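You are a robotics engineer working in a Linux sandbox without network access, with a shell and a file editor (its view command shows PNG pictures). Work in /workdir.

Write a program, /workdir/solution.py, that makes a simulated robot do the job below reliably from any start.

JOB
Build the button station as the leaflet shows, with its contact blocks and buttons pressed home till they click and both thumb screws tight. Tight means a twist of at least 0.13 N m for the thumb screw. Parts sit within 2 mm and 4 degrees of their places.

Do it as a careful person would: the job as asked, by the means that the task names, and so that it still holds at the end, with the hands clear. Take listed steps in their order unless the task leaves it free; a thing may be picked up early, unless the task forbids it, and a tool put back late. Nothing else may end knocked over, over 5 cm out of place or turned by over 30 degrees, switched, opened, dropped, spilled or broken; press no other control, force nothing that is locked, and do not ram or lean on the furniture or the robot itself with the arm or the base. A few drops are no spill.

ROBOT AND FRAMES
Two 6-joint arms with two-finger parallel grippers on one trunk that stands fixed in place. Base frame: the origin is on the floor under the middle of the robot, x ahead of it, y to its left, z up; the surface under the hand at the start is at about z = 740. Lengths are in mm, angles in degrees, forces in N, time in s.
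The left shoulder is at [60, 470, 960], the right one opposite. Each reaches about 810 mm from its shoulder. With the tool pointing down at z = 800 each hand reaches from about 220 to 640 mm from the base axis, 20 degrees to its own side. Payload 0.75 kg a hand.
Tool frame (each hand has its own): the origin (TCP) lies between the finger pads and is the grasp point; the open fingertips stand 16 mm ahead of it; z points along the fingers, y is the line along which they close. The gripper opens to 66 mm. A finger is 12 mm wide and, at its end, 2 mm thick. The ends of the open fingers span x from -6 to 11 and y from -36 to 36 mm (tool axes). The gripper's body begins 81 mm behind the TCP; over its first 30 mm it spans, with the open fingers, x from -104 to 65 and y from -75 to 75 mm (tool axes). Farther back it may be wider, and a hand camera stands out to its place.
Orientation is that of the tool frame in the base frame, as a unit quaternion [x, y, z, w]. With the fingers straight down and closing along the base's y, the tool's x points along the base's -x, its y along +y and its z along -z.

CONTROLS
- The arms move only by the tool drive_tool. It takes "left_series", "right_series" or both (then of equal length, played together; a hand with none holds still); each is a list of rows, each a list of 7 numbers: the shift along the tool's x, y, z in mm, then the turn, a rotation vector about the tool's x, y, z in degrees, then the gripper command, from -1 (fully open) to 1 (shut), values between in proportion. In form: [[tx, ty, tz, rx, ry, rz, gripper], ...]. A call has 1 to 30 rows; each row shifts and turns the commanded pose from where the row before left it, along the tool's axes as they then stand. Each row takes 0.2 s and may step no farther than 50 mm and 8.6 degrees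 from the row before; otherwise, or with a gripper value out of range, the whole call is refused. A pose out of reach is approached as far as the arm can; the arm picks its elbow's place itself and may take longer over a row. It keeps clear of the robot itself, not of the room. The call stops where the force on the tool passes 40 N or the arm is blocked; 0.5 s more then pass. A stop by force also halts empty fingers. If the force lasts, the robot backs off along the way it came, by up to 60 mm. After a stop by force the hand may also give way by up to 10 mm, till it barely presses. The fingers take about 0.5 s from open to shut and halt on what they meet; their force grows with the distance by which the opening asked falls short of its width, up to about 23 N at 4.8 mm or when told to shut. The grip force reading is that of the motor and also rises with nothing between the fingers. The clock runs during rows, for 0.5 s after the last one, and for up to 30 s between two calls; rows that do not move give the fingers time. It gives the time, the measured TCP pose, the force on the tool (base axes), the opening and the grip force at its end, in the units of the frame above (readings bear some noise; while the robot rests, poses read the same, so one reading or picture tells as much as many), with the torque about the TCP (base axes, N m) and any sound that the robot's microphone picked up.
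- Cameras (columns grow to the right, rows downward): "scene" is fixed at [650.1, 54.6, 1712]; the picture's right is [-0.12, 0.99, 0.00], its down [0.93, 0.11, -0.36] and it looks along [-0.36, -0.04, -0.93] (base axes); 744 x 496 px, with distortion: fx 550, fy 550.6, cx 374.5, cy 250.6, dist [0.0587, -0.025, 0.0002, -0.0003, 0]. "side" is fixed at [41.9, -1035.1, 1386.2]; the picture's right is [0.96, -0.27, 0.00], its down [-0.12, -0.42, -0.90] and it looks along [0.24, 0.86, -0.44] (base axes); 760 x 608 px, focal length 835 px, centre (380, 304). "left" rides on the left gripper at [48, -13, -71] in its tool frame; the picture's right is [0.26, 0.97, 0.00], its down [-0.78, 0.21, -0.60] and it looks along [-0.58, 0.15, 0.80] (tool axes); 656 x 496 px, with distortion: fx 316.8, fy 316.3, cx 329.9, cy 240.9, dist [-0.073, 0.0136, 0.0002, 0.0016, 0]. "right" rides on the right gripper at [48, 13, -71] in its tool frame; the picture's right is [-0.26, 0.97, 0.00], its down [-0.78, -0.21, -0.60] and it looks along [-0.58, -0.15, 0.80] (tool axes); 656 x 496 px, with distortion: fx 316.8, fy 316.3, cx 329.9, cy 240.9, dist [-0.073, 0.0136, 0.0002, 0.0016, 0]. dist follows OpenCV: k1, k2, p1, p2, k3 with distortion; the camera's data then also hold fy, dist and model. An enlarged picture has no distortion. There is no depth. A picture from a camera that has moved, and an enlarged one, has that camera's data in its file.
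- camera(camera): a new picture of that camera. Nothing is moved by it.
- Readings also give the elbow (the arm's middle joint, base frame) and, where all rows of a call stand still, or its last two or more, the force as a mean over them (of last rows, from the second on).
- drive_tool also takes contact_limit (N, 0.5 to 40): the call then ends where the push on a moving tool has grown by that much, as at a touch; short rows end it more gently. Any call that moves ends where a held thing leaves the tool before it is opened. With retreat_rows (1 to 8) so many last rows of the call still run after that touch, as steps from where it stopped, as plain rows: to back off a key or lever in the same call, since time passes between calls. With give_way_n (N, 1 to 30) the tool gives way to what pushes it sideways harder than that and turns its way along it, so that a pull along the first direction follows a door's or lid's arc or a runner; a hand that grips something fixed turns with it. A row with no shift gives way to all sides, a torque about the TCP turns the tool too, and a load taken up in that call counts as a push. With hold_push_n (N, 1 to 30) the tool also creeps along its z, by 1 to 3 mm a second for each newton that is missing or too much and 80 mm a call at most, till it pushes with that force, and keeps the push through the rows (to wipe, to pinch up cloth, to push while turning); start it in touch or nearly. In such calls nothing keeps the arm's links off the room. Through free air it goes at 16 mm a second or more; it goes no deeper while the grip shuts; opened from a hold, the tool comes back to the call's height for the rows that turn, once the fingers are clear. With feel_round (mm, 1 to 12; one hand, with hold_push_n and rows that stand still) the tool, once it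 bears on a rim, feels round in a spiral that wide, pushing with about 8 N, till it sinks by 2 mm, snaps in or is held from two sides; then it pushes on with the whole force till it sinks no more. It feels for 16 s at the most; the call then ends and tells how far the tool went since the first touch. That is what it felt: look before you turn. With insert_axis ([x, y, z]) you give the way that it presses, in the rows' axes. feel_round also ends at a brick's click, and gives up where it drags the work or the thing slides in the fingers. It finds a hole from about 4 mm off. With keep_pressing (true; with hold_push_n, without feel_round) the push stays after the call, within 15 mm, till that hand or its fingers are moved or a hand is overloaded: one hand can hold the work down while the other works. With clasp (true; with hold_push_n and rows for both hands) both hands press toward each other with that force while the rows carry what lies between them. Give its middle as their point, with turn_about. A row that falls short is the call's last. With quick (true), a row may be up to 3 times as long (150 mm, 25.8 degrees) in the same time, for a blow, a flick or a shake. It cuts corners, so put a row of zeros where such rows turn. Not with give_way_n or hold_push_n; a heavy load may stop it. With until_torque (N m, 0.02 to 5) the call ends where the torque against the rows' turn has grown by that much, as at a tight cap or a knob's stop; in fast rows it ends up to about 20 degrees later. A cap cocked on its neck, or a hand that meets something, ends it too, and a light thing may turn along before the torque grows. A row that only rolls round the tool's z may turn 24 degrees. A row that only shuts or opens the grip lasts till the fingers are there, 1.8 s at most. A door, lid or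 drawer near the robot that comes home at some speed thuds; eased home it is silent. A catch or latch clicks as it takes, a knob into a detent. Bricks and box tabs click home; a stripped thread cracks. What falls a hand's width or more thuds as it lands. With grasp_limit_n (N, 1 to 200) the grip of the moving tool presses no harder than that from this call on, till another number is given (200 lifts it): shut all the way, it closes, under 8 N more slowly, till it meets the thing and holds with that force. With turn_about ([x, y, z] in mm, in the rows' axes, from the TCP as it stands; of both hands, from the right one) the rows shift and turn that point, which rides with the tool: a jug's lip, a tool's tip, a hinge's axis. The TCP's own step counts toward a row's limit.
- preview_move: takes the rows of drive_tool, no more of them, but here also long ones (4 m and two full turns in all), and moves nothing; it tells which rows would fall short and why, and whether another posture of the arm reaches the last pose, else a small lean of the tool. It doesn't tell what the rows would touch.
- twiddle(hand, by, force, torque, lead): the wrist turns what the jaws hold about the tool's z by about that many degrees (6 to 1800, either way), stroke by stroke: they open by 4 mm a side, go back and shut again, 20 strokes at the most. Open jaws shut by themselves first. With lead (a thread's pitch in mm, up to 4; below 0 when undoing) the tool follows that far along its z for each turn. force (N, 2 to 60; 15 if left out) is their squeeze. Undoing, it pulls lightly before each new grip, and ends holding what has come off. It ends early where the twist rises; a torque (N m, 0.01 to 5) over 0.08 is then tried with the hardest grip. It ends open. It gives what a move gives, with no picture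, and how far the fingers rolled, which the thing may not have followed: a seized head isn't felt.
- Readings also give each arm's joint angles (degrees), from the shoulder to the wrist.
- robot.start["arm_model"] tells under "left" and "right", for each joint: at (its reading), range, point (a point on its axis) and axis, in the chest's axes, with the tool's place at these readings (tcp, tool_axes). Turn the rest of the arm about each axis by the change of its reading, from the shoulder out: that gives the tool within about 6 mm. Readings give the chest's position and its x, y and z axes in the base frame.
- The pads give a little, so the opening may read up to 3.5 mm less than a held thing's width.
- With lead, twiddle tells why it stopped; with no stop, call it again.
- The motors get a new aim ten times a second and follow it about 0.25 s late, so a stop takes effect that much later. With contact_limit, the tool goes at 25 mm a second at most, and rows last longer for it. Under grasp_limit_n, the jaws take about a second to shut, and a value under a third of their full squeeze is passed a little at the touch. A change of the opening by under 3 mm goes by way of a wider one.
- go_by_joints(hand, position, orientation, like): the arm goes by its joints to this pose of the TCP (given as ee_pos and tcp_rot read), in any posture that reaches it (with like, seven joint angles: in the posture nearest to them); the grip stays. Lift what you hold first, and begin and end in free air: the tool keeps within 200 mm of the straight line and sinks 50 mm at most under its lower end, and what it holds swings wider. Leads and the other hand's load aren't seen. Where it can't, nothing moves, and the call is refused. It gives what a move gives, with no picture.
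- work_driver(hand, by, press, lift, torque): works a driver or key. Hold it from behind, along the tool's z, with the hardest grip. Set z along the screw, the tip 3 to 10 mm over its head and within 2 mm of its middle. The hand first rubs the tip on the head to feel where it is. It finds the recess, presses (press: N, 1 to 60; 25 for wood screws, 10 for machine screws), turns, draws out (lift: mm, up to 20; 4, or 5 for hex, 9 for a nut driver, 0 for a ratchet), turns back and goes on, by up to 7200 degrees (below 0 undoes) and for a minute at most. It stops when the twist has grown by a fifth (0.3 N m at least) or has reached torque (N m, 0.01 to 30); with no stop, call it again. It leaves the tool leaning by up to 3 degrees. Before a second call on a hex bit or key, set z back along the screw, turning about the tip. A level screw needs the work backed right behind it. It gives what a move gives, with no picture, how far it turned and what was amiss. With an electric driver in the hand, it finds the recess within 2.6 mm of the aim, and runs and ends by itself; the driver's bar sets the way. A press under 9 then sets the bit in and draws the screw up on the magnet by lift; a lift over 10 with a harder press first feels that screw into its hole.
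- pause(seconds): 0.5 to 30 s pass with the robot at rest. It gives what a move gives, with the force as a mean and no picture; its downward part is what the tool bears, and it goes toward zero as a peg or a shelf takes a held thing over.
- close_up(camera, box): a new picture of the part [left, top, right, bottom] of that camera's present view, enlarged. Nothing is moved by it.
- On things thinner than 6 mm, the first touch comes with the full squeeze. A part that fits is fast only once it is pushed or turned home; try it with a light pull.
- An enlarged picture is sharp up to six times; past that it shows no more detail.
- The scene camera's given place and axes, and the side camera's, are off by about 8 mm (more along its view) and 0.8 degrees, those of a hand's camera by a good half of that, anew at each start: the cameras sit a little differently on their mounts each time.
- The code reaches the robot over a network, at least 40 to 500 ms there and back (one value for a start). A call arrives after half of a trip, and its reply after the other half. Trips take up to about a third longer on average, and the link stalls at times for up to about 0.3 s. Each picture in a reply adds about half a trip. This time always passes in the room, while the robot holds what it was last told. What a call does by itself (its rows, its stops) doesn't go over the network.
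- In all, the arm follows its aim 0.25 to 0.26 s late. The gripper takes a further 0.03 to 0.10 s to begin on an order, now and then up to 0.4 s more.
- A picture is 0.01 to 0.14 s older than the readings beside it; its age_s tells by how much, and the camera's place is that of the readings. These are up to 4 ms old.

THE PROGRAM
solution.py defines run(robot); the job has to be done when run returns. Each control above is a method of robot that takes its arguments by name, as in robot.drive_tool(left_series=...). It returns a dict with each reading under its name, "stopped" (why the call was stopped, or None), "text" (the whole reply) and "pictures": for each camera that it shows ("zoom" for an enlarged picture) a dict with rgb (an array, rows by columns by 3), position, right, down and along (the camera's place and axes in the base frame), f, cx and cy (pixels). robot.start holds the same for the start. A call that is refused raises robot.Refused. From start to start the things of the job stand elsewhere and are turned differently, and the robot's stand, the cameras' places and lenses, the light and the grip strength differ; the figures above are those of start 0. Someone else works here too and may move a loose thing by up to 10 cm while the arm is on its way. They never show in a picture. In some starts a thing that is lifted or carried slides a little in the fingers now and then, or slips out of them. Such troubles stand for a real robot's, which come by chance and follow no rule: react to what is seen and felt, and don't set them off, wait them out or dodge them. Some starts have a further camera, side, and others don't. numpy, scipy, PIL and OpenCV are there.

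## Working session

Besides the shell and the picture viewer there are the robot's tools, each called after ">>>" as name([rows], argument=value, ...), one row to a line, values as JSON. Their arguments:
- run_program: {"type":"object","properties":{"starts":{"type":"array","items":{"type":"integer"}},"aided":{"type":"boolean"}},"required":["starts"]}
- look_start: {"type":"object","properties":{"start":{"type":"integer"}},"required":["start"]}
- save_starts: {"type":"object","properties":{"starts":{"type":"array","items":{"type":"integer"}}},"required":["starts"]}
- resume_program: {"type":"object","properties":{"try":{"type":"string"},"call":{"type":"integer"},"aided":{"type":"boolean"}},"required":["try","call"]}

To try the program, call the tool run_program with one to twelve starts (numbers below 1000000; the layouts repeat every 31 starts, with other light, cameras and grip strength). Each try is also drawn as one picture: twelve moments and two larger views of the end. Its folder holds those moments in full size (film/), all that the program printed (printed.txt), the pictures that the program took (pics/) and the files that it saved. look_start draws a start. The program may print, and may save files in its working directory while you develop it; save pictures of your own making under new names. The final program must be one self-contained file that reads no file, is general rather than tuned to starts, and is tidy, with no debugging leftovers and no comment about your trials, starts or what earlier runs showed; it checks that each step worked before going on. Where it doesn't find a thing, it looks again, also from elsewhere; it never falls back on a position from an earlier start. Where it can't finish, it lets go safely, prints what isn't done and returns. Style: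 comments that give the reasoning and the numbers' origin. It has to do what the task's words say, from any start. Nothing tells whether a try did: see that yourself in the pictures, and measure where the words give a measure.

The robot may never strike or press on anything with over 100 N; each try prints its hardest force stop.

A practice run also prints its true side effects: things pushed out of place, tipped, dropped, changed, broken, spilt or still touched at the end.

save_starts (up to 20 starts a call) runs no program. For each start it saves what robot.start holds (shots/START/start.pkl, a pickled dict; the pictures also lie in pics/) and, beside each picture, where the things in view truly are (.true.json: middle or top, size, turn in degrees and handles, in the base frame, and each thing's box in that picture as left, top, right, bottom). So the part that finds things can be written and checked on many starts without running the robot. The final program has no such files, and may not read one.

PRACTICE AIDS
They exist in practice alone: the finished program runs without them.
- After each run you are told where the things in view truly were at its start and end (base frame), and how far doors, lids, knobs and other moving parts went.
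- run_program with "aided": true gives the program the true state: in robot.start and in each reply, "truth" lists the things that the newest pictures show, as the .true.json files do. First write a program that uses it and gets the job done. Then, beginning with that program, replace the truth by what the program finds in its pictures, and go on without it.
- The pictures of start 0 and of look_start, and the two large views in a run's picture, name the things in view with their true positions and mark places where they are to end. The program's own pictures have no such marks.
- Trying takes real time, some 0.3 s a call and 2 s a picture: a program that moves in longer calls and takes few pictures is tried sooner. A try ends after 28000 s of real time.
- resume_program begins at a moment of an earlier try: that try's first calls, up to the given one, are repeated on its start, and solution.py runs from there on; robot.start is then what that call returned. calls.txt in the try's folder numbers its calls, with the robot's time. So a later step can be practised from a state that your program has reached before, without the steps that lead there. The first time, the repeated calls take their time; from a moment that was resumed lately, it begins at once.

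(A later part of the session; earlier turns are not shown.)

```bash
cd /workdir; cat src/i_job.py
```

```text
# ----------------------------------------------------------------------------------------------
# The job
# ----------------------------------------------------------------------------------------------

# How a part goes into its place, corner first: the corner of its lower edge (x, y), how far that
# is tipped down (degrees, along x and y), how far it is held back from its wall at first (mm),
# how deep the part goes (mm), and the force that presses it home (N). Blocks click at about 8 N.
# The cover goes over a rim and not into one, so its corner is held outward.
ENTRY = {BLOCK: ((17, 8.9), (3, 6), (2.6, 3.5), POCKET_TOP - FLOOR, 16),
         BUTTON: ((0, 10.8), (0, 6), (0, 1.5), 14, 16),
         MUSHROOM: ((0, 10.8), (0, 6), (0, 1.5), 14, 16),
         COVER: ((29, 116), (5, 2.4), (-3.5, -3.5), RIM - LEDGE, 6)}
# A screw's tip stands this high when the thread takes, and this high when its collar is down.
STANDING, SEATED, PITCH = 14.0, 10.1, 0.8
STROKE = 330.0      # degrees; the last joint has 350
TIGHT = 0.16        # N m: the 0.13 that is asked for, and a margin for the reading


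class Job:
    def __init__(self, robot):
        self.robot, self.world = robot, World(robot)
        self.arms = {side: Arm(self.world, side) for side in SIDE}
        self.failed = {part: [] for part in self.world.parts}       # moves that went wrong
        self.misses, self.keep_free, self.stuck = 0, None, []

    def use(self, side):
        """One arm works at a time, while the other is parked."""
        for other in self.arms.values():
            if other.side != side:
                other.park()
        return self.arms.get(side)

    def prepare(self):
        """Find the board, and from it how each arm's readings and camera are off."""
        world, start = self.world, self.robot.start["pictures"]
        self.use(None)
        for _ in range(3):
            scene = world.shoot("scene")
            if world.find_board(scene):
                break
        else:
            raise Trouble("the kit's board was not found")
        world.table_edge = world.x[0] + TABLE_EDGE
        world.balance(scene)
        world.find_leaflet(scene)
        # One fixed camera cannot tell its own shift from the board's as well as it seems to.
        world.P = np.diag(World.DOUBT ** 2)
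        for side in SIDE:
            self.calibrate(self.use(side), world.develop(side, start[side]))
        self.use(None)
        scene = world.shoot("scene")
        world.learn(scene, search=True)
        world.table_edge = world.x[0] + TABLE_EDGE
        world.find_leaflet(scene)
        self.survey(scene)

    def calibrate(self, arm, picture):
        """Fit the fingers and the board in pictures from postures as unlike as can be."""
        world, used = self.world, []
        for _ in range(7):
            world.balance(picture)
            world.learn(picture, search=not used, fingers=True)
            if world.learn(picture, search=True):
                used.append(picture.q)
                world.balance(picture)
            if len(used) == 4:
                return
            spots = apply(world.board(), [[-30, y * SIDE[arm.side], BOARD_Z] for y in (-20, -120)])
            poses = np.concatenate([arm.viewpoints(spot, 250) for spot in spots])
            poses = poses[poses[:, 2, 3] > BOARD_Z + 110]
            unlike = (arm.joints(poses)[:, None] - (used + [picture.q])) * [1, 1, 1, 1.5, 1, 0.4]
            arm.travel(poses[norm(unlike, axis=2).min(1).argmax()])
            picture = world.shoot(arm.side)
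        raise Trouble(f"the {arm.side} hand's camera does not make out the board")

    def scene_tiles(self, scene):
        """Enlarged pictures, 300 mm high, that cover the board and the table round it."""
        for x in (-100, 115):
            for y in (-120, 120, -360, 360):
                centre = apply(inv(scene.pose) @ self.world.board(), [x, y, BOARD_Z])
                half = scene.f * 150 / centre[2] * scene.size / scene.size[1]
                uv = np.clip(scene.project(centre), half, scene.size - half)
                yield self.world.shoot("scene", np.r_[uv - half, uv + half])

    def survey(self, scene=None):
        """Find all loose parts anew, from the fixed camera."""
        world = self.world
        self.use(None)
        if scene is None:
            scene = world.shoot("scene")
            if not world.learn(scene):
                world.find_board(scene)
            world.find_leaflet(scene)
        wanted = [p for p in world.parts if p.seat is None]
        for part in wanted:
            part.pose, part.checked = None, False
        share_out(world, [scene], [p for p in wanted if p.kind is COVER])
        share_out(world, self.scene_tiles(scene), [p for p in wanted if p.kind is not COVER])

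    def search(self):
        """Parts that the fixed camera does not show are looked for with the hands' cameras."""
        world = self.world
        self.survey()
        parts = [p for p in world.parts if p.seat is None]
        for side, x, y in ((side, x, y) for y in (70, 270) for side in SIDE for x in (-100, 110)):
            missing = [p for p in parts if p.pose is None]
            if not missing:
                break
            arm = self.use(side)
            arm.opening = OPEN
            poses = arm.viewpoints(apply(world.board(), [x, -y * SIDE[side], BOARD_Z]), 240)
            if len(poses):
                arm.travel(poses[norm(arm.joints(poses) - arm.q, axis=1).argmin()])
                share_out(world, [arm.look()], missing)
        for part in parts:
            part.sought = part.pose is None

    # -- Taking a part ---------------------------------------------------------------------------

    def examine(self, part, arm, take=None):
        """Look at the part from close by, with the hand that is to take it."""
        world, kind = self.world, part.kind
        arm.opening = OPEN
        if take is None:
            take = turn(heading(part.centre - shoulder(arm.side)) * Z) @ turn(160 * Y)
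        things, point = world.fixed() + world.loose(but=part), part.centre
        for view in arm.overlook(part, take)[:2]:
            arm.travel(view)
            picture = arm.look()
            found = identify(world, picture, point, [kind], things, 14, (part.colour, part.pose))
            found = [f for f in found if f.plain and f.support > 0.33]
            mine = [f for f in found if f.colour == part.colour and f.score > found[0].score - 15]
            self.log_found(part, found)
            if mine:
                part.pose, part.checked, part.sought = kind.likest(mine[0].pose, part.pose), True, False
                return
            # Seen from afar, two colours may have been mixed up.
            for other in world.parts if found else []:
                if (other.kind, other.colour, other.seat is None) == (kind, found[0].colour, True):
                    part.pose, other.pose, other.checked = other.pose, found[0].pose, True
                    return
            # It may have rolled or been moved, and show elsewhere in the picture.
            before, part.pose = part.pose, None
            share_out(world, [picture], [part])
            if part.pose is not None and norm(part.centre - point) > 10:
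                return
            part.pose = before
        part.pose = None
        raise Trouble(f"the {part.name} is not where it was")

    def take(self, part, move):
        arm = self.use(move.side)
        arm.opening, part.checked = min(move.width + PLAY, OPEN), False
        arm.travel(shift(42 * Z) @ move.take)
        if any(arm.creep(shift(height * Z) @ move.take) for height in (26, 10, 0)):
            raise Trouble(f"the hand met something on its way to the {part.name}")
        tool = arm.tool
        self.log_take(untwist(inv(move.take) @ tool))
        arm.grip(0)
        # The pads give, so the opening reads a little less than the width.
        if not max(move.width - 4, 1.2) < arm.gap < move.width + 3:
            raise Trouble(f"the jaws did not close on the {part.name} as they should")
        # The closing jaws have centred the part and turned it square to them.
        hold = inv(part.kind.likest(part.pose, move.take @ inv(move.grasp))) @ tool
        line, pads = move.grasp[:3, 1], apply(hold, PADS)
        pads -= line * ((pads - apply(move.grasp, PADS)) @ line)
        arm.hold = pose(align(hold[:3, 1], line) @ hold[:3, :3], pads) @ shift(-PADS)
        arm.part, arm.held_gap, part.pose = part, arm.gap, None

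    def inspect(self, arm):
        """A picture that tells both where the hand is and how the part sits in it."""
        world, part = self.world, arm.part
        picture = arm.look()
        pads, held = inv(world.mount(arm.side)) @ shift(PADS), shift(-PADS) @ inv(arm.hold)
        behind = world.backdrop(picture, world.fixed() + world.loose())

        def fitted(doubt):
            return Fit([picture], lambda x: [[(part.meshes, pads @ twist(x * doubt) @ held)] + behind],
                       6, spacing=5, tolerance=22)

        # Most likely it sits as it did. But it may have slid or pivoted, or have been caught askew.
        fit = fitted([0.5, 0.3, 0.5, 0.4, 0.7, 0.7]).refine((6, 4, 3))
        for doubt, enough in (([3.5, 0.3, 3.5, 0.7, 8, 1.5], 1), ([5, 1, 5, 7, 18, 9], 0.5)):
            if fit.support < enough:
                other = fitted(doubt).search().refine((10, 6, 4, 3))
                fit = other if other.support > fit.support + 0.15 else fit
        self.last = fit
        picture.shows_part = fit.support > 0.25
        if picture.shows_part:
            arm.hold = inv(world.mount(arm.side) @ fit.place(fit.x)[0][0][1])
        return picture

    def held_at(self, arm):
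        """The held part's pose in the station's frame, by a picture."""
        picture = self.inspect(arm)
        if not picture.shows_part:
            raise Trouble(f"the {arm.part.name} does not show between the fingers")
        return inv(self.world.station()) @ picture.tool @ inv(arm.hold)

    def measure(self, arm, part, seat, heights=(0,)):
        """The pose in the station's frame of a part that has been let go about there, or higher."""
        world = self.world
        part.pose, part.seat = world.station() @ seat, None
        picture = arm.look()
        part.pose = world.station() @ seat
        patch = patch_round(world, picture, part.centre, part.kind.radius + 6 + max(heights),
                            world.fixed() + world.loose(but=part))
        found = max((Sighting(patch, part.kind, part.colour, shift(height * Z) @ part.pose).refine(2, 1.9)
                     for height in heights), key=lambda f: f.score)
        self.last = found.fit
        self.log_measure(part, seat, found)
        if found.support < 0.3:
            part.pose = None
            raise Trouble(f"the {part.name} is not where it was put")
        part.pose = found.pose
        return inv(world.station()) @ found.pose, picture

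    # -- Putting a part down or in ---------------------------------------------------------------

    def line_up(self, arm, sight, tolerance, slack=(6, 4.5)):
        """Correct the hand by pictures. sight() gives the tool's pose, the pose that it should have
        and the point of it that matters most. slack: by how much it may stay too high and too low.

        Gives the turn and shift from where the tool is to where the joints' readings put it.
        """
        for tries in range(10):
            tool, wanted, point = sight()
            error = arm.tool @ inv(tool)
            change = arm.toward(error @ wanted, point, arm.q) - arm.q
            rates = arm.rates(arm.q, point)[:3]
            # The shoulder cannot make small steps, and a little more or less height is harmless.
            change[1] *= not -slack[0] < rates[2, 1] * change[1] < slack[1]
            miss = norm(rates @ change)
            self.log_aim(apply(wanted, point) - apply(tool, point), np.r_[miss, change])
            if miss < tolerance + 0.12 * tries:
                return error
            # The wrist stops within about 0.7 mm by chance, so half of a small miss is not to be chased.
            if arm.run_up(arm.q + change * (0.6 if miss < 2 else 1), point):
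                break
        raise Trouble(f"the {arm.side} hand could not be lined up")

    def aim(self, arm, goal, point, tolerance):
        """Line the held part up with the pose goal(); `point` of it matters most."""
        part, planned = arm.part, arm.hold @ shift(PADS)

        def sight():
            picture = self.inspect(arm)
            if not (picture.placed and picture.shows_part):
                raise Trouble(f"the picture does not show both the {part.name} and its place")
            slid = untwist(inv(planned) @ arm.hold @ shift(PADS))
            if norm(slid[:3]) > 5 or norm(slid[3:]) > 10:
                raise Trouble(f"the {part.name} has slid in the jaws")
            wanted = part.kind.likest(goal(), picture.tool @ inv(arm.hold))
            return picture.tool, wanted @ arm.hold, apply(inv(arm.hold), point)

        return self.line_up(arm, sight, tolerance)

    def release(self, arm):
        """Open a little and rise straight up."""
        arm.relax()
        arm.part = None
        arm.grip(arm.gap + PLAY + 1)
        if arm.rise(45):
            raise Trouble(f"the {arm.side} hand did not come clear")
        # The board is light and gives a little whenever something on it is pushed.
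        self.world.loosen(World.BOARD, [1, 1, 0.2])
        self.world.loosen(World.BASE, [0.3, 0.3, 0.15])

    def set_down(self, arm, goal):
        part, planned = arm.part, arm.hold
        arm.travel(shift(25 * Z) @ goal @ planned)
        tool = self.inspect(arm).tool
        error = arm.tool @ inv(tool)
        # The hand keeps to the pose that was found free, however the part has turned in it.
        lying = goal @ planned @ inv(arm.hold)
        drop = apply(lying, part.kind.points)[:, 2].min() - apply(goal, part.kind.points)[:, 2].min()
        tool = error @ shift(-min(drop, 3) * Z) @ goal @ planned
        arm.bear([(shift(8 * Z) @ tool, 0 * Z), (tool, -2 * Z)], PADS)
        part.pose = shift(-drop * Z) @ lying
        self.release(arm)

    def enter(self, arm, seat):
        """Put the held part into its place in the station.

        The fits are within tenths of a millimetre, finer than the arm can aim; and as it gives
        way sideways at 0.1 N/mm, it cannot slide a part round in search of a hole either. So the
        part is tipped till one corner dips in anywhere, pushed to that corner's walls and righted.
        """
        world, part = self.world, arm.part
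        corner, tilt, back, depth, press = ENTRY[part.kind]
        # Tipped toward the shoulder, the hand has less far to reach.
        signs = np.sign(apply(inv(world.station() @ seat), shoulder(arm.side)))[:2]
        corner, tilt, back = (np.r_[signs * v, 0] for v in (corner, tilt, back))

        def at(height, held_back, tipped):
            return (world.station() @ seat @ shift(corner - held_back * back + height * Z)
                    @ turn(tipped * np.cross(Z, tilt)) @ shift(-corner))

        # It is lined up just above the base's rim, or the cover.
        hover = max(depth, RIM - seat[2, 3]) + 7
        arm.travel(at(hover + 14, 1, 1) @ arm.hold)
        error = self.aim(arm, lambda: at(hover, 1, 1), corner, 0.9)
        push = (world.station() @ seat)[:3, :3] @ np.sign(back)
        steps = [(at(depth - 1.6, 1, 1), -3 * Z), (at(depth - 2.5, 0, 1), 2 * push - 3 * Z),
                 (at(depth - 3, 0, 1), 2.5 * push - 3 * Z), (at(depth - 4.5, 0, 0), 1.5 * push - 5 * Z),
                 (at(0, 0, 0), -6 * Z), (at(0, 0, 0), -press * Z)]
        arm.bear([(error @ T @ arm.hold, force) for T, force in steps], apply(inv(arm.hold), corner))
        clicked = "snap" in arm.heard
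        self.log_enter(arm, seat)
        if not clicked and (inv(seat) @ self.held_at(arm))[2, 3] > 0.7 * depth:
            raise Trouble(f"the {part.name} has missed its place")
        self.release(arm)
        for tries in range(4):
            if clicked:
                break
            seen = self.measure(arm, part, seat, np.arange(0, depth + 1, 3))[0]
            seen = part.kind.likest(seen, seat)
            off = apply(inv(seat) @ seen, part.kind.points) - part.kind.points
            if part.kind is COVER:
                clicked = off[:, 2].max() < 3
            if part.kind is COVER or off[:, 2].max() > depth - 1 or np.abs(off[:, :2]).max() > 4:
                break
            # A click may go unheard; a part that stays down after two presses is home too.
            clicked = tries > 1 and off[:, 2].mean() < 1.2 or self.press_home(arm, part, seat)
        if not clicked:
            raise Trouble(f"the {part.name} has not gone home")
        part.pose, part.seat, part.done = None, seat, True

    def press_home(self, arm, part, seat):
        """Press on the part's top with shut fingers. True if it clicks."""
        tip = np.array([PADS[0], 0, 16])
        top = apply(self.world.station() @ seat, part.kind.points[:, 2].max() * Z)
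        tool = pose(align(arm.tool[:3, 2], -Z) @ arm.tool[:3, :3], top) @ shift(-tip)
        tool = tool if strain(arm.joints(tool)) < 3 else pose(arm.tool[:3, :3], top) @ shift(-tip)
        arm.grip(0)
        arm.creep(shift(20 * Z) @ tool, tip)
        arm.run_up(arm.toward(shift(12 * Z) @ tool, tip, arm.q), tip)
        arm.bear([(shift(4 * Z) @ tool, -3 * Z), (tool, -22 * Z)], tip)
        clicked = "snap" in arm.heard
        arm.relax()
        arm.rise(35)
        arm.grip(OPEN)
        return clicked

    def stand(self, arm, seat):
        """Put the held screw through the cover and let it drop into its insert."""
        world, part = self.world, arm.part

        def at(height):
            return world.station() @ shift((height - seat[2, 3]) * Z) @ seat

        # The last bit is by the shoulder alone, as the wrist would leap; so the tip waits on that arc.
        arm.travel(at(COVER_TOP + 22) @ arm.hold)
        arc = arm.rates(arm.q, apply(inv(arm.hold), 0 * Z))[:3, 1]
        error = self.aim(arm, lambda: shift(arc * 8 / arc[2]) @ at(COVER_TOP), 0 * Z, 0.5)
        tip = apply(inv(arm.hold), 0 * Z)
        above = apply(inv(error @ at(COVER_TOP)) @ arm.tool, tip)[2]
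        q = arm.q - (above + 3) / arc[2] * np.eye(6)[1]
        arm.follow([q, arm.toward(error @ at(COVER_TOP - 8) @ arm.hold, tip, q)], 5)
        reached = self.held_at(arm)
        self.log_stand(reached)
        if reached[2, 3] > COVER_TOP - 3.5 or norm(reached[:2, 3] - seat[:2, 3]) > 3:
            raise Trouble(f"the {part.name} has missed its hole")
        arm.creep(error @ at(seat[2, 3]) @ arm.hold, apply(inv(arm.hold), 0 * Z))
        part.seat = shift([0, seat[1, 3], STANDING])
        self.release(arm)

    def tighten(self, screw):
        """Turn a standing screw home in strokes of the last joint, with the hand upright over it."""
        world, y = self.world, screw.seat[1, 3]
        head = apply(world.station(), [0, y, 0])
        arm = self.use(min(SIDE, key=lambda side: norm(shoulder(side) - head)))
        tip, wide = 16 * Z, 19.5 + PLAY + 1

        def over(point, R):
            """The fingertips reach 2 mm short of the head's underside; a stretched arm leans."""
            T = pose(align(R[:, 2], -Z) @ R, [*point[:2], BOARD_Z + screw.seat[2, 3] + 48])
            lean = unit(np.cross(Z, shoulder(arm.side) - point))
            return next((S for S in (nudge(T, np.r_[0, 0, 0, a * lean]) @ shift(-tip) for a in range(8))
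                         if arm.joints(S)[2] > 25), T)

        def sight():
            seen, picture = self.measure(arm, screw, screw.seat)
            if seen[2, 3] > STANDING + 4:
                raise Trouble(f"the {screw.name} does not stand in its insert")
            centre, screw.pose, screw.seat = screw.centre, None, shift([0, y, seen[2, 3]])
            return picture.tool, over(centre, picture.tool[:3, :3]), 12 * Z

        def shut():
            arm.grip(0)
            if not 16 < arm.gap < 22:
                raise Trouble(f"the jaws did not close on the head of the {screw.name}")

        def proof():
            """The highest twist before the pads slip; 18 degrees take them just past that."""
            shut()
            highest = max(min(arm.roll(3), -arm.torque @ arm.tool[:3, 2] - 0.03) for _ in range(6))
            arm.grip(wide)
            arm.roll(-18)
            self.log_twist(highest)
            return highest

        # The last joint starts in the middle of its range.
        q = arm.joints(over(head, rot(180 * Y))) * [1, 1, 1, 1, 1, 0]
        arm.opening = 45
        arm.travel(shift(30 * Z) @ over(head, forward(arm.side, q + arm.offsets)[:3, :3]))
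        tool = sight()[1]
        if arm.creep(shift(12 * Z) @ tool) or arm.creep(tool):
            raise Trouble(f"the hand met something on its way to the {screw.name}")
        for _ in range(14):
            self.line_up(arm, sight, 1.0, (2.5, 3.5))
            arm.opening = wide
            arm.roll(-STROKE / 2)
            shut()
            # Jaws that turn on round a tight head roll off it, so only the first turns are quick.
            turned = np.clip((screw.seat[2, 3] - SEATED - 0.8) / PITCH * 360, 20, STROKE)
            felt = arm.roll(turned)
            while turned <= STROKE - 20 and felt < 0.09 and arm.gap > 17:
                felt, turned = arm.roll(20), turned + 20
            arm.grip(wide)
            arm.roll(STROKE / 2 - turned)
            self.log_twist(felt, turned)
            if felt >= 0.09 and screw.seat[2, 3] < SEATED + 1.8 and proof() > TIGHT and proof() > TIGHT:
                screw.seat, screw.done = shift([0, y, SEATED]), True
                return self.release(arm)
        raise Trouble(f"the {screw.name} does not come tight")

    # -- The whole -------------------------------------------------------------------------------

    def seat(self, part):
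        """Where a part is to be let go, in the station's frame."""
        if part.kind is COVER:
            return shift(LEDGE * Z)
        if part.kind is not SCREW:
            return shift([0, SLOT_Y[part.colour], FLOOR if part.kind is BLOCK else COVER_TOP - 14])
        taken = [s.seat[1, 3] for s in self.world.screws if s.seat is not None]
        where = self.holder.tool if part.pose is None else part.pose
        near = (inv(self.world.station()) @ where)[1, 3]
        return shift([0, min((y for y in SCREW_Y if y not in taken), key=lambda y: abs(y - near)), 20])

    @property
    def holder(self):
        return next((arm for arm in self.arms.values() if arm.part), None)

    def choose(self, parts):
        """The part that is easiest to take; or another that is in its way and is worth moving."""
        def effort(part):
            planner = Planner(self.world, part)
            costs, tools = planner.start(self.failed[part])
            costs = costs + planner.costs
            return costs.min(), tools.reshape(-1, 4, 4)[costs.argmin()]

        efforts = {part: effort(part)[0] - part.checked * 3 for part in parts}
        part = chosen = min(efforts, key=efforts.get)
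        least = efforts[part]
        for other in self.world.parts if least > 2 * TRANSFER_COST else []:
            if other not in parts + self.stuck and other.pose is not None and norm(other.centre - part.centre) < 250:
                kept, other.pose = other.pose, None
                (eased, tool), other.pose = effort(part), kept
                eased += effort(other)[0] + TRANSFER_COST - other.checked * 3
                if eased < least:
                    hand = apply(tool, np.vstack([BODY, both_fingers(np.vstack([TIP, HEEL]), OPEN)]))
                    chosen, least, self.keep_free = other, eased, hand[hand[:, 2] < BOARD_Z + 75]
        return chosen

    def advance(self, parts):
        """Do the one thing that comes next, whatever has happened so far."""
        world, arm = self.world, self.holder
        standing = [p for p in parts if p.seat is not None]
        if standing and not arm:
            return self.tighten(standing[0])
        if not arm:
            lost = [p for p in world.parts if p.seat is None and p.pose is None]
            if any(not p.sought for p in lost) or all(p in lost for p in parts):
                self.search()
            parts = [p for p in parts if p.pose is not None]
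            if not parts:
                raise Trouble("a part is nowhere to be seen")
        part = arm.part if arm else self.choose(parts)
        seat = self.seat(part)
        # A hold that has failed again and again is given up, and the part taken anew.
        aside = self.keep_free if part not in parts else [0 * Z] if arm and self.misses > 3 else None
        move = Planner(world, part, arm).next_move(world.station() @ seat, self.failed[part], aside)
        self.log_move(part, move)
        if move is None and arm:
            return self.let_go(arm)
        if move is None and part not in parts:
            return self.stuck.append(part)
        if move is None and not part.checked:
            return self.examine(part, self.use(min(SIDE, key=lambda side: norm(shoulder(side) - part.centre))))
        if move is None:
            part.pose = None
            raise Trouble(f"no way was found to take the {part.name}")
        if not arm:
            if not part.checked:
                return self.examine(part, self.use(move.side), move.take)
            self.failed[part].append(move)
            self.take(part, move)
            arm, self.misses = self.holder, 0
        self.misses += 1
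        if move.final:
            seat = part.kind.likest(seat, inv(world.station()) @ move.goal)
            (self.stand if part.kind is SCREW else self.enter)(arm, seat)
        else:
            self.set_down(arm, move.goal)
        self.failed[part] = []

    def let_go(self, arm):
        """Lay the held part, as it hangs, on the nearest level place that has room for it."""
        part = arm.part
        hanging = arm.tool @ inv(arm.hold)
        goals = [part.kind.resting(hanging[:3, :3], spot[:2], spot[2]) for spot, _ in Terrain(self.world).spots()]
        costs = Planner(self.world, part).cost(arm.side, shift(6 * Z) @ np.array(goals) @ arm.hold,
                                               np.full(len(goals), arm.gap))
        if np.isfinite(costs.min()):
            return self.set_down(arm, goals[costs.argmin()])
        self.release(arm)

    def recover(self):
        """Get each hand clear of whatever it was at, and its command in step with its joints."""
        for arm in self.arms.values():
            for step in (arm.relax, lambda: arm.grip(0 if arm.part else max(arm.gap + PLAY, 30)),
                         lambda: arm.rise(np.clip(BOARD_Z + 130 - arm.tool[2, 3], 5, 50)),
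                         lambda: arm.jump(arm.q)):
                if not arm.parked:
                    with suppress(Trouble):
                        step()

    def build(self):
        """The leaflet's steps in their order; within a step the parts go in as they come."""
        world = self.world
        self.prepare()
        for parts in (world.blocks, [world.cover], world.screws, world.buttons):
            troubles = 0
            for _ in range(30 * len(parts)):
                try:
                    self.advance([p for p in parts if not p.done])
                except Trouble as trouble:
                    self.log_trouble(trouble)
                    troubles += 1
                    self.recover()
                if all(p.done for p in parts) or troubles > 10 + 3 * len(parts):
                    break
            if not all(p.done for p in parts):
                raise Trouble("too much went wrong")

    def finish(self):
        if self.holder:
            with suppress(Trouble):
                self.let_go(self.holder)
        for arm in self.arms.values():
            with suppress(Trouble):
                arm.park()


def run(robot):
    job = Job(robot)
    try:
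        job.build()
    except Trouble as trouble:
        print(f"Given up: {trouble}.")
        job.recover()
    job.finish()
    left = [part.name for part in job.world.parts if not part.done]
    print(f"Not done: {', '.join(left)}." if left else "The button station is built.")
```

```bash
cd /workdir; cat src/a_geom.py src/b_mesh.py src/c_kit.py
```

```text
from contextlib import suppress

import cv2
import numpy as np
from scipy.ndimage import maximum_filter1d
from scipy.optimize import linear_sum_assignment
from scipy.spatial import ConvexHull, KDTree
from scipy.spatial.transform import Rotation

# ----------------------------------------------------------------------------------------------
# Poses (4 x 4 matrices, mm) and the arms' kinematics (degrees)
# ----------------------------------------------------------------------------------------------

X, Y, Z = np.eye(3)
inv = np.linalg.inv
norm = np.linalg.norm


def unit(v):
    return v / (norm(v, axis=-1, keepdims=True) + 1e-12)


def pose(R=None, p=(0, 0, 0)):
    T = np.eye(4)
    if R is not None:
        T[:3, :3] = R
    T[:3, 3] = p
    return T


def rot(v):
    """Rotation matrix of a rotation vector in degrees."""
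    return cv2.Rodrigues(np.radians(np.asarray(v, float)))[0]


def rotvec(R):
    return Rotation.from_matrix(R[:3, :3]).as_rotvec(degrees=True)


def turn(v):
    return pose(rot(v))


def shift(p):
    return pose(None, p)


def twist(v):
    """Pose of six numbers: a shift, then a rotation vector."""
    return pose(rot(v[3:6]), v[:3])


def untwist(T):
    return np.r_[T[:3, 3], rotvec(T)]


def apply(T, points):
    return np.asarray(points, float) @ T[:3, :3].T + T[:3, 3]


def apply_all(poses, points):
    return points @ np.swapaxes(poses[:, :3, :3], 1, 2) + poses[:, None, :3, 3]


def angle(a, b):
    return float(np.degrees(np.arccos(np.clip(unit(a) @ unit(b), -1, 1))))


def heading(v):
    return float(np.degrees(np.arctan2(v[1], v[0])))


def align(a, b):
    """The least rotation that takes direction a to direction b."""
    axis = np.cross(a, b)
    if norm(axis) < 1e-9:
        axis = np.cross(a, X if abs(a[0]) < 0.9 else Y)
    return rot(unit(axis) * angle(a, b))


def frame(y, z, p):
    return pose(np.column_stack([np.cross(y, z), y, z]), p)


def nudge(T, v):
    """T shifted by v[:3] and turned about its own origin by v[3:], both in the outer axes."""
    return pose(rot(v[3:6]) @ T[:3, :3], T[:3, 3] + v[:3])


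# Link lengths and joint ranges are those of robot.start["arm_model"], turned back to zero angles.
# The left arm counts its three roll joints the other way round.
SIDE = {"left": -1, "right": 1}
ELBOW_OFFSET, UPPER_ARM, FOREARM, HAND_LENGTH = 59.55, 300.0, 300.0, 199.74
Q_LOW = np.array([-175, -104, 2, -175, -105, -175.0])
Q_HIGH = np.array([175, 70, 178, 175, 126, 175.0])


def shoulder(side):
    return np.array([60.0, -470.0 * SIDE[side], 960.0])


def links(side, q):
    """The frames after each of the six joints; the last one stands at the TCP."""
    s = SIDE[side]
    steps = ((Z * s, shoulder(side)), (Y, 0 * X), (Y, [ELBOW_OFFSET, 0, UPPER_ARM]),
             (Z * s, FOREARM * Z), (Y, 0 * X), (Z * s, HAND_LENGTH * Z))
    T, frames = np.eye(4), []
    for (axis, origin), value in zip(steps, q):
        T = T @ pose(rot(axis * value), origin)
        frames.append(T)
    return frames


def forward(side, q):
    return links(side, q)[-1]


def inverse(side, T):
    """Joint angles for one tool pose or many, elbow up and wrist bent down; NaN out of reach."""
    s = SIDE[side]
    x, y, z = np.moveaxis(T[..., :3, 3] - HAND_LENGTH * T[..., :3, 2] - shoulder(side), -1, 0)
    upper, bend = np.hypot(ELBOW_OFFSET, UPPER_ARM), np.arctan2(ELBOW_OFFSET, UPPER_ARM)
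    c = (x * x + y * y + z * z - upper ** 2 - FOREARM ** 2) / (2 * upper * FOREARM)
    e = np.arccos(np.where(np.abs(c) <= 1, c, np.nan))
    swing = np.arctan2(y, x)
    lift = (np.arctan2(np.hypot(x, y), z) - bend
            - np.arctan2(FOREARM * np.sin(e), upper + FOREARM * np.cos(e)))
    (cs, cp), (ss, sp) = np.cos([swing, lift + e + bend]), np.sin([swing, lift + e + bend])
    # The tool's axes as seen from the forearm give the wrist's three angles.
    u, v, w = (np.einsum("i...,...ij->j...", np.array(axis), T[..., :3, :3])
               for axis in ((cs * cp, ss * cp, -sp), (-ss, cs, 0 * cs), (cs * sp, ss * sp, cp)))
    return np.degrees(np.stack([s * swing, lift, e + bend, s * np.arctan2(v[2], u[2]),
                                np.arccos(np.clip(w[2], -1, 1)), s * np.arctan2(w[1], -w[0])], -1))


# ----------------------------------------------------------------------------------------------
# Shapes: meshes of four-sided faces, which serve to predict what a camera sees
# ----------------------------------------------------------------------------------------------

# How each material looks on an upward face, with the table's grey scaled to 0.75.
PAINT = {
    "table": (0.75, 0.75, 0.75), "mat": (0.41, 0.51, 0.59), "wood": (0.72, 0.60, 0.44),
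    "rim": (0.72, 0.74, 0.76), "inside": (0.53, 0.54, 0.55), "brass": (0.60, 0.46, 0.18),
    "cover": (0.92, 0.91, 0.90), "yellow": (0.90, 0.76, 0.18), "hole": (0.25, 0.27, 0.29),
    "black": (0.17, 0.17, 0.18), "steel": (0.70, 0.70, 0.73), "finger": (0.15, 0.15, 0.16),
    "white": (0.90, 0.89, 0.89), "green": (0.24, 0.62, 0.31), "blue": (0.22, 0.36, 0.72),
    "red": (0.78, 0.20, 0.18), "paper": (0.90, 0.89, 0.88),
}
MATERIALS = list(PAINT)
COLOURS = np.array(list(PAINT.values()))


class Mesh:
    """A surface through rings of equally many points; paints[k] covers ring k to ring k + 1."""

    def __init__(self, rings, paints):
        rings = np.asarray(rings, float)
        count, n = rings.shape[:2]
        self.points = rings.reshape(-1, 3)
        band, i = np.divmod(np.arange((count - 1) * n), n)
        j = (i + 1) % n
        self.faces = np.stack([band * n + i, band * n + j, band * n + n + j, band * n + n + i], 1)
        c = self.points[self.faces]
        self.normals = unit(np.cross(c[:, 2] - c[:, 0], c[:, 3] - c[:, 1]))
        self.paint = np.array([MATERIALS.index(p) for p in paints])[band]
        face = np.arange(len(band))
        # An edge is (point, point, face, face); on an open border both faces are the same.
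        edges = np.vstack([
            np.stack([*self.faces.T[[0, 1]], face, np.where(band > 0, face - n, face)], 1),
            np.stack([*self.faces.T[[3, 2]], face, face], 1)[-n:],
            np.stack([*self.faces.T[[1, 2]], face, band * n + j], 1)])
        self.edges = edges[norm(self.points[edges[:, 0]] - self.points[edges[:, 1]], axis=1) > 1e-6]
        a, b = self.edges[:, 2], self.edges[:, 3]
        self.sharp = ((a == b) | (self.paint[a] != self.paint[b])
                      | ((self.normals[a] * self.normals[b]).sum(1) < 0.6))
        self.centre = (self.points.min(0) + self.points.max(0)) / 2
        self.radius = norm(self.points - self.centre, axis=1).max()


def lathe(profile, at=(0, 0, 0), n=24, axes=np.eye(3)):
    """A turned shape. The profile's (radius, z, paint) run outward below and inward on top."""
    a = np.arange(n) * 2 * np.pi / n
    # The corners lie a little outside the circle, so that the sides straddle it.
    circle = np.stack([np.cos(a), np.sin(a), 0 * a], 1) * 2 / (1 + np.cos(np.pi / n))
    return Mesh([(circle * r + z * Z) @ axes.T + at for r, z, _ in profile],
                [p[2] for p in profile[:-1]])


def slab(profile, at=(0, 0, 0), n=1):
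    """The same for rectangles: (half x, half y, corner radius, z, paint), n points a corner."""
    a = np.radians(np.add.outer([0, 90, 180, 270], np.linspace(0, 90, n))).ravel()
    signs = np.repeat([[1, 1], [-1, 1], [-1, -1], [1, -1]], n, axis=0)
    arc = np.stack([np.cos(a), np.sin(a)], 1)
    return Mesh([np.c_[signs * [hx - r, hy - r] + r * arc, np.full(4 * n, z)] + at
                 for hx, hy, r, z, _ in profile], [p[4] for p in profile[:-1]])


def box(hx, hy, z0, z1, paint, at=(0, 0, 0)):
    return slab([(0, 0, 0, z0, paint), (hx, hy, 0, z0, paint), (hx, hy, 0, z1, paint),
                 (0, 0, 0, z1, paint)], at)


def cast(items, rays):
    """What each ray from the camera meets first: depth, item number, paint and normal.

    items are (meshes, pose in the camera's frame); rays have z = 1.
    """
    depth = np.full(len(rays), np.inf)
    owner, paint = np.full(len(rays), -1), np.zeros(len(rays), int)
    normal = np.zeros((len(rays), 3))
    ways = unit(rays)
    for k, (meshes, T) in enumerate(items):
        for m in meshes:
            c = apply(T, m.centre)
            gap = c @ c - m.radius ** 2
            near = np.arange(len(rays)) if gap < 0 else np.flatnonzero(ways @ c > np.sqrt(gap))
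            if not len(near):
                continue
            corners, normals = apply(T, m.points)[m.faces], m.normals @ T[:3, :3].T
            offsets = (corners[:, 0] * normals).sum(1)
            front = np.flatnonzero(offsets < -1e-6)
            if not len(front):
                continue
            corners, own = corners[front].astype(np.float32), rays[near].astype(np.float32)
            # A ray meets a face if it lies inside the four planes through the eye and its sides.
            walls = np.cross(corners, np.roll(corners, -1, 1) - corners)
            inside = own @ walls[:, 0].T <= 0
            for side in (1, 2, 3):
                inside &= own @ walls[:, side].T <= 0
            i, f = np.nonzero(inside)
            i, f = near[i], front[f]
            d = offsets[f] / np.minimum((rays[i] * normals[f]).sum(1), -1e-9)
            order = np.argsort(-d)
            order = order[d[order] < depth[i[order]]]
            i, f = i[order], f[order]
            depth[i], owner[i], paint[i], normal[i] = d[order], k, m.paint[f], normals[f]
    return depth, owner, paint, normal


# ----------------------------------------------------------------------------------------------
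# The kit and the hand. Sizes were measured on enlarged pictures.
# ----------------------------------------------------------------------------------------------

# The board's frame has the base frame's axes and lies on the floor under the middle of the board.
TABLE_Z, BOARD_Z = 740.0, 748.6
BOARD_HALF = np.array([140.0, 320.0])
TABLE_EDGE = -210.0
POSTS = [np.array([100.0, y, BOARD_Z]) for y in (-170.0, 170.0)]
STATION = np.array([-60.0, 0.0, BOARD_Z])

# The station's frame lies in the middle of the base's underside, with y toward the cable gland.
# The leaflet's order from the gland on is white, green, blue, and red in the yellow ring.
SLOT_Y = {"red": -63.0, "blue": -21.0, "green": 21.0, "white": 63.0}
SCREW_Y = (-101.0, 101.0)
FLOOR, POCKET_TOP, LEDGE, RIM, COVER_TOP = 3.0, 9.7, 16.0, 22.0, 52.0

BOARD = [slab([(*BOARD_HALF, 0, TABLE_Z, "wood"), (*BOARD_HALF, 0, 748.1, "wood"),
               (134.2, 314.2, 0, 748.1, "mat"), (134.2, 314.2, 0, BOARD_Z, "mat"),
               (0, 0, 0, BOARD_Z, "mat")])]
BOARD += [lathe([(16, 0, "wood"), (16, 3, "wood"), (9, 3, "wood"), (9, 46, "wood"),
                 (3.5, 46, "hole"), (0, 46, "hole")], post) for post in POSTS]
BOARD += [box(hx, hy, 0, 6.9, "wood", STATION + [sx * x, sy * y, 0])
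          for hx, hy, x, y in ((4.9, 18.3, 34.8, 108.5), (7.8, 4.9, 22.1, 121.9))
          for sx in (1, -1) for sy in (1, -1)]

BASE = [slab([(29, 116, 5, 0, "rim"), (29, 116, 5, LEDGE, "rim"), (25.5, 112.5, 3, LEDGE, "rim"),
              (25.5, 112.5, 3, RIM, "rim"), (22.4, 109.4, 2, RIM, "inside"),
              (22.4, 109.4, 2, FLOOR, "inside"), (0, 0, 0, FLOOR, "inside")], n=4),
        lathe([(7.5, 0, "black"), (7.5, 13, "black"), (4, 18, "black"), (0, 18, "black")],
              [0, 116, 9], 12, rot(-90 * X))]
BASE += [slab([(20.4, 12.4, 0, FLOOR, "inside"), (20.4, 12.4, 0, POCKET_TOP, "inside"),
               (17.1, 9.1, 0, POCKET_TOP, "inside"), (17.1, 9.1, 0, FLOOR, "inside")], y * Y)
         for y in SLOT_Y.values()]
BASE += [lathe([(6.9, FLOOR, "brass"), (6.9, 21.6, "brass"), (0, 21.6, "brass")], y * Y)
         for y in SCREW_Y]

# The leaflet's frame lies in the middle of its foot; it leans back by 30 degrees. The four
# largest red dots printed on it serve to find it.
LEAFLET = [Mesh([[[153 * s, y, 265 * s] for s in np.linspace(0, 1, 28)] + [[196, y, 0]]
                 for y in (-210, 210)], ["paper"])]
LEAFLET_DOTS = np.array([[34, -165, 60], [51, -9, 90], [43, 129, 75], [103, 29, 181]])


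def block_meshes(colour):
    return [slab([(0, 0, 0, 0, "black"), (17, 8.9, 0, 0, "black"), (17, 8.9, 0, 11.7, colour),
                  (17, 8.9, 0, 27.5, colour), (0, 0, 0, 27.5, colour)]),
            box(3.9, 2.9, 27.5, 30.5, colour),
            *(lathe([(3.07, 28.1, "steel"), (0, 28.1, "steel")], x * X, 12) for x in (-11.1, 11.1))]


def button_meshes(colour):
    return [lathe([(0, 0, "black"), (9.8, 0, "black"), (10.8, 1.5, "black"), (10.8, 14, "steel"),
                   (14.4, 14, "steel"), (14.4, 23, "steel"), (11.7, 23, colour),
                   (11.7, 28.2, colour), (9.7, 28.7, colour), (0, 29, colour)])]


def mushroom_meshes(colour):
    return [lathe([(0, 0, "black"), (9.7, 0, "black"), (10.7, 1.5, "black"), (10.7, 14, "black"),
                   (14.3, 14, "black"), (14.3, 22, colour), (17.8, 22, colour), (17.8, 31.9, colour),
                   (12, 35.2, colour), (0, 37, colour)])]


def screw_meshes(colour):
    return [lathe([(0, 0, "steel"), (1.4, 0, "steel"), (2.2, 1, "steel"), (2.2, 42, "steel")], n=8),
            lathe([(0, 42, colour), (5.8, 42, colour), (5.8, 46, colour), (9.75, 46, colour),
                   (9.75, 57.8, colour), (0, 57.8, colour)], n=16)]


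def cover_meshes(colour):
    def disc(radius, y, paint, z=35.7):
        return lathe([(radius, z, paint), (0, z, paint)], y * Y)
    return ([slab([(29, 116, 5, 0.6, colour), (29, 116, 5, 34.1, colour),
                   (27.5, 114.5, 3.5, 35.6, colour), (0, 0, 0, 35.6, colour)], n=4),
             disc(20.45, SLOT_Y["red"], "yellow", 35.65)]
            + [disc(10.9, y, "hole") for y in SLOT_Y.values()] + [disc(2.75, y, "hole") for y in SCREW_Y])


class Kind:
    """A sort of part. Its frame lies in the middle of its underside, as it sits in the station.

    centre: the point by which it is looked for.
    rests: how it can lie, as (rotation vector, the yaw after which it looks the same again).
    spins: the turns about its own z that leave it as it is.
    """

    def __init__(self, make, colours, centre, rests, spins):
        self.meshes = {colour: make(colour) for colour in colours}
        self.shape = self.meshes[colours[0]]
        self.points = np.vstack([m.points for m in self.shape])
        self.centre, self.rests = np.array(centre, float), rests
        self.radius = norm(self.points - self.centre, axis=1).max()
        self.spins = np.array([turn(Z * a) for a in spins])
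        self.round = len(spins) > 2

    def resting(self, R, xy, z):
        """The pose with this rotation that has its centre over xy and its lowest point at z."""
        return pose(R, [*(xy - (R @ self.centre)[:2]), z - (self.points @ R[2]).min()])

    def likest(self, T, other):
        """Of the poses that look the same as T, the one turned least from another."""
        if self.round:
            return pose(align(other[:3, 2], T[:3, 2]) @ other[:3, :3], T[:3, 3])
        return max(T @ self.spins, key=lambda S: S[:3, 0] @ other[:3, 0])


EVERY_WAY = range(0, 360, 15)
BLOCK = Kind(block_meshes, list(SLOT_Y), 15 * Z,
             [(0 * X, 180), (90 * X, 360), (90 * Y, 360), (180 * X, 180)], (0, 180))
BUTTON = Kind(button_meshes, ["blue", "green", "white"], 18 * Z,
              [(0 * Y, 1), (74 * Y, 360), (180 * Y, 1)], EVERY_WAY)
MUSHROOM = Kind(mushroom_meshes, ["red"], 22 * Z, [(0 * Y, 1), (71 * Y, 360), (163 * Y, 360)], EVERY_WAY)
SCREW = Kind(screw_meshes, ["black"], 52 * Z, [(90 * Y, 360), (80 * Y, 360), (180 * Y, 1)], EVERY_WAY)
COVER = Kind(cover_meshes, ["cover"], [0, SLOT_Y["red"], 35], [(0 * X, 360)], (0,))


def finger_meshes(sign):
    """A finger's wedge, and the part behind it. Its tip touches the plane y = 0."""
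    def loft(*sections):
        rings = [np.array([(x1, y0, z), (x1, y1, z), (x0, y1, z), (x0, y0, z)])[::sign] * [1, sign, 1]
                 for z, x0, x1, y0, y1 in sections]
        return [Mesh(rings + [np.tile(rings[-1].mean(0), (4, 1))], ["finger"] * len(rings))]
    return (loft((-35, -20, 18.3, 5.1, 24.5), (16, -1.8, 8.2, 0, 1.8)),
            loft((-80, -34, 30, 6, 33), (-54, -34, 34, 6, 33), (-40, -22.5, 20.5, 5.2, 27.5),
                 (-33.5, -20.2, 18.7, 4.6, 24.5)))


FINGERS = {sign: finger_meshes(sign) for sign in (1, -1)}
# Where each hand's camera is said to sit, in its tool frame.
MOUNT = {side: pose(Rotation.from_matrix([[-0.2567 * s, -0.7753, -0.5771], [0.9665, -0.206 * s, -0.1531 * s],
                                          [0, -0.597, 0.8022]]).as_matrix(), [47.9, 12.75 * s, -71.4])
         for side, s in SIDE.items()}
```

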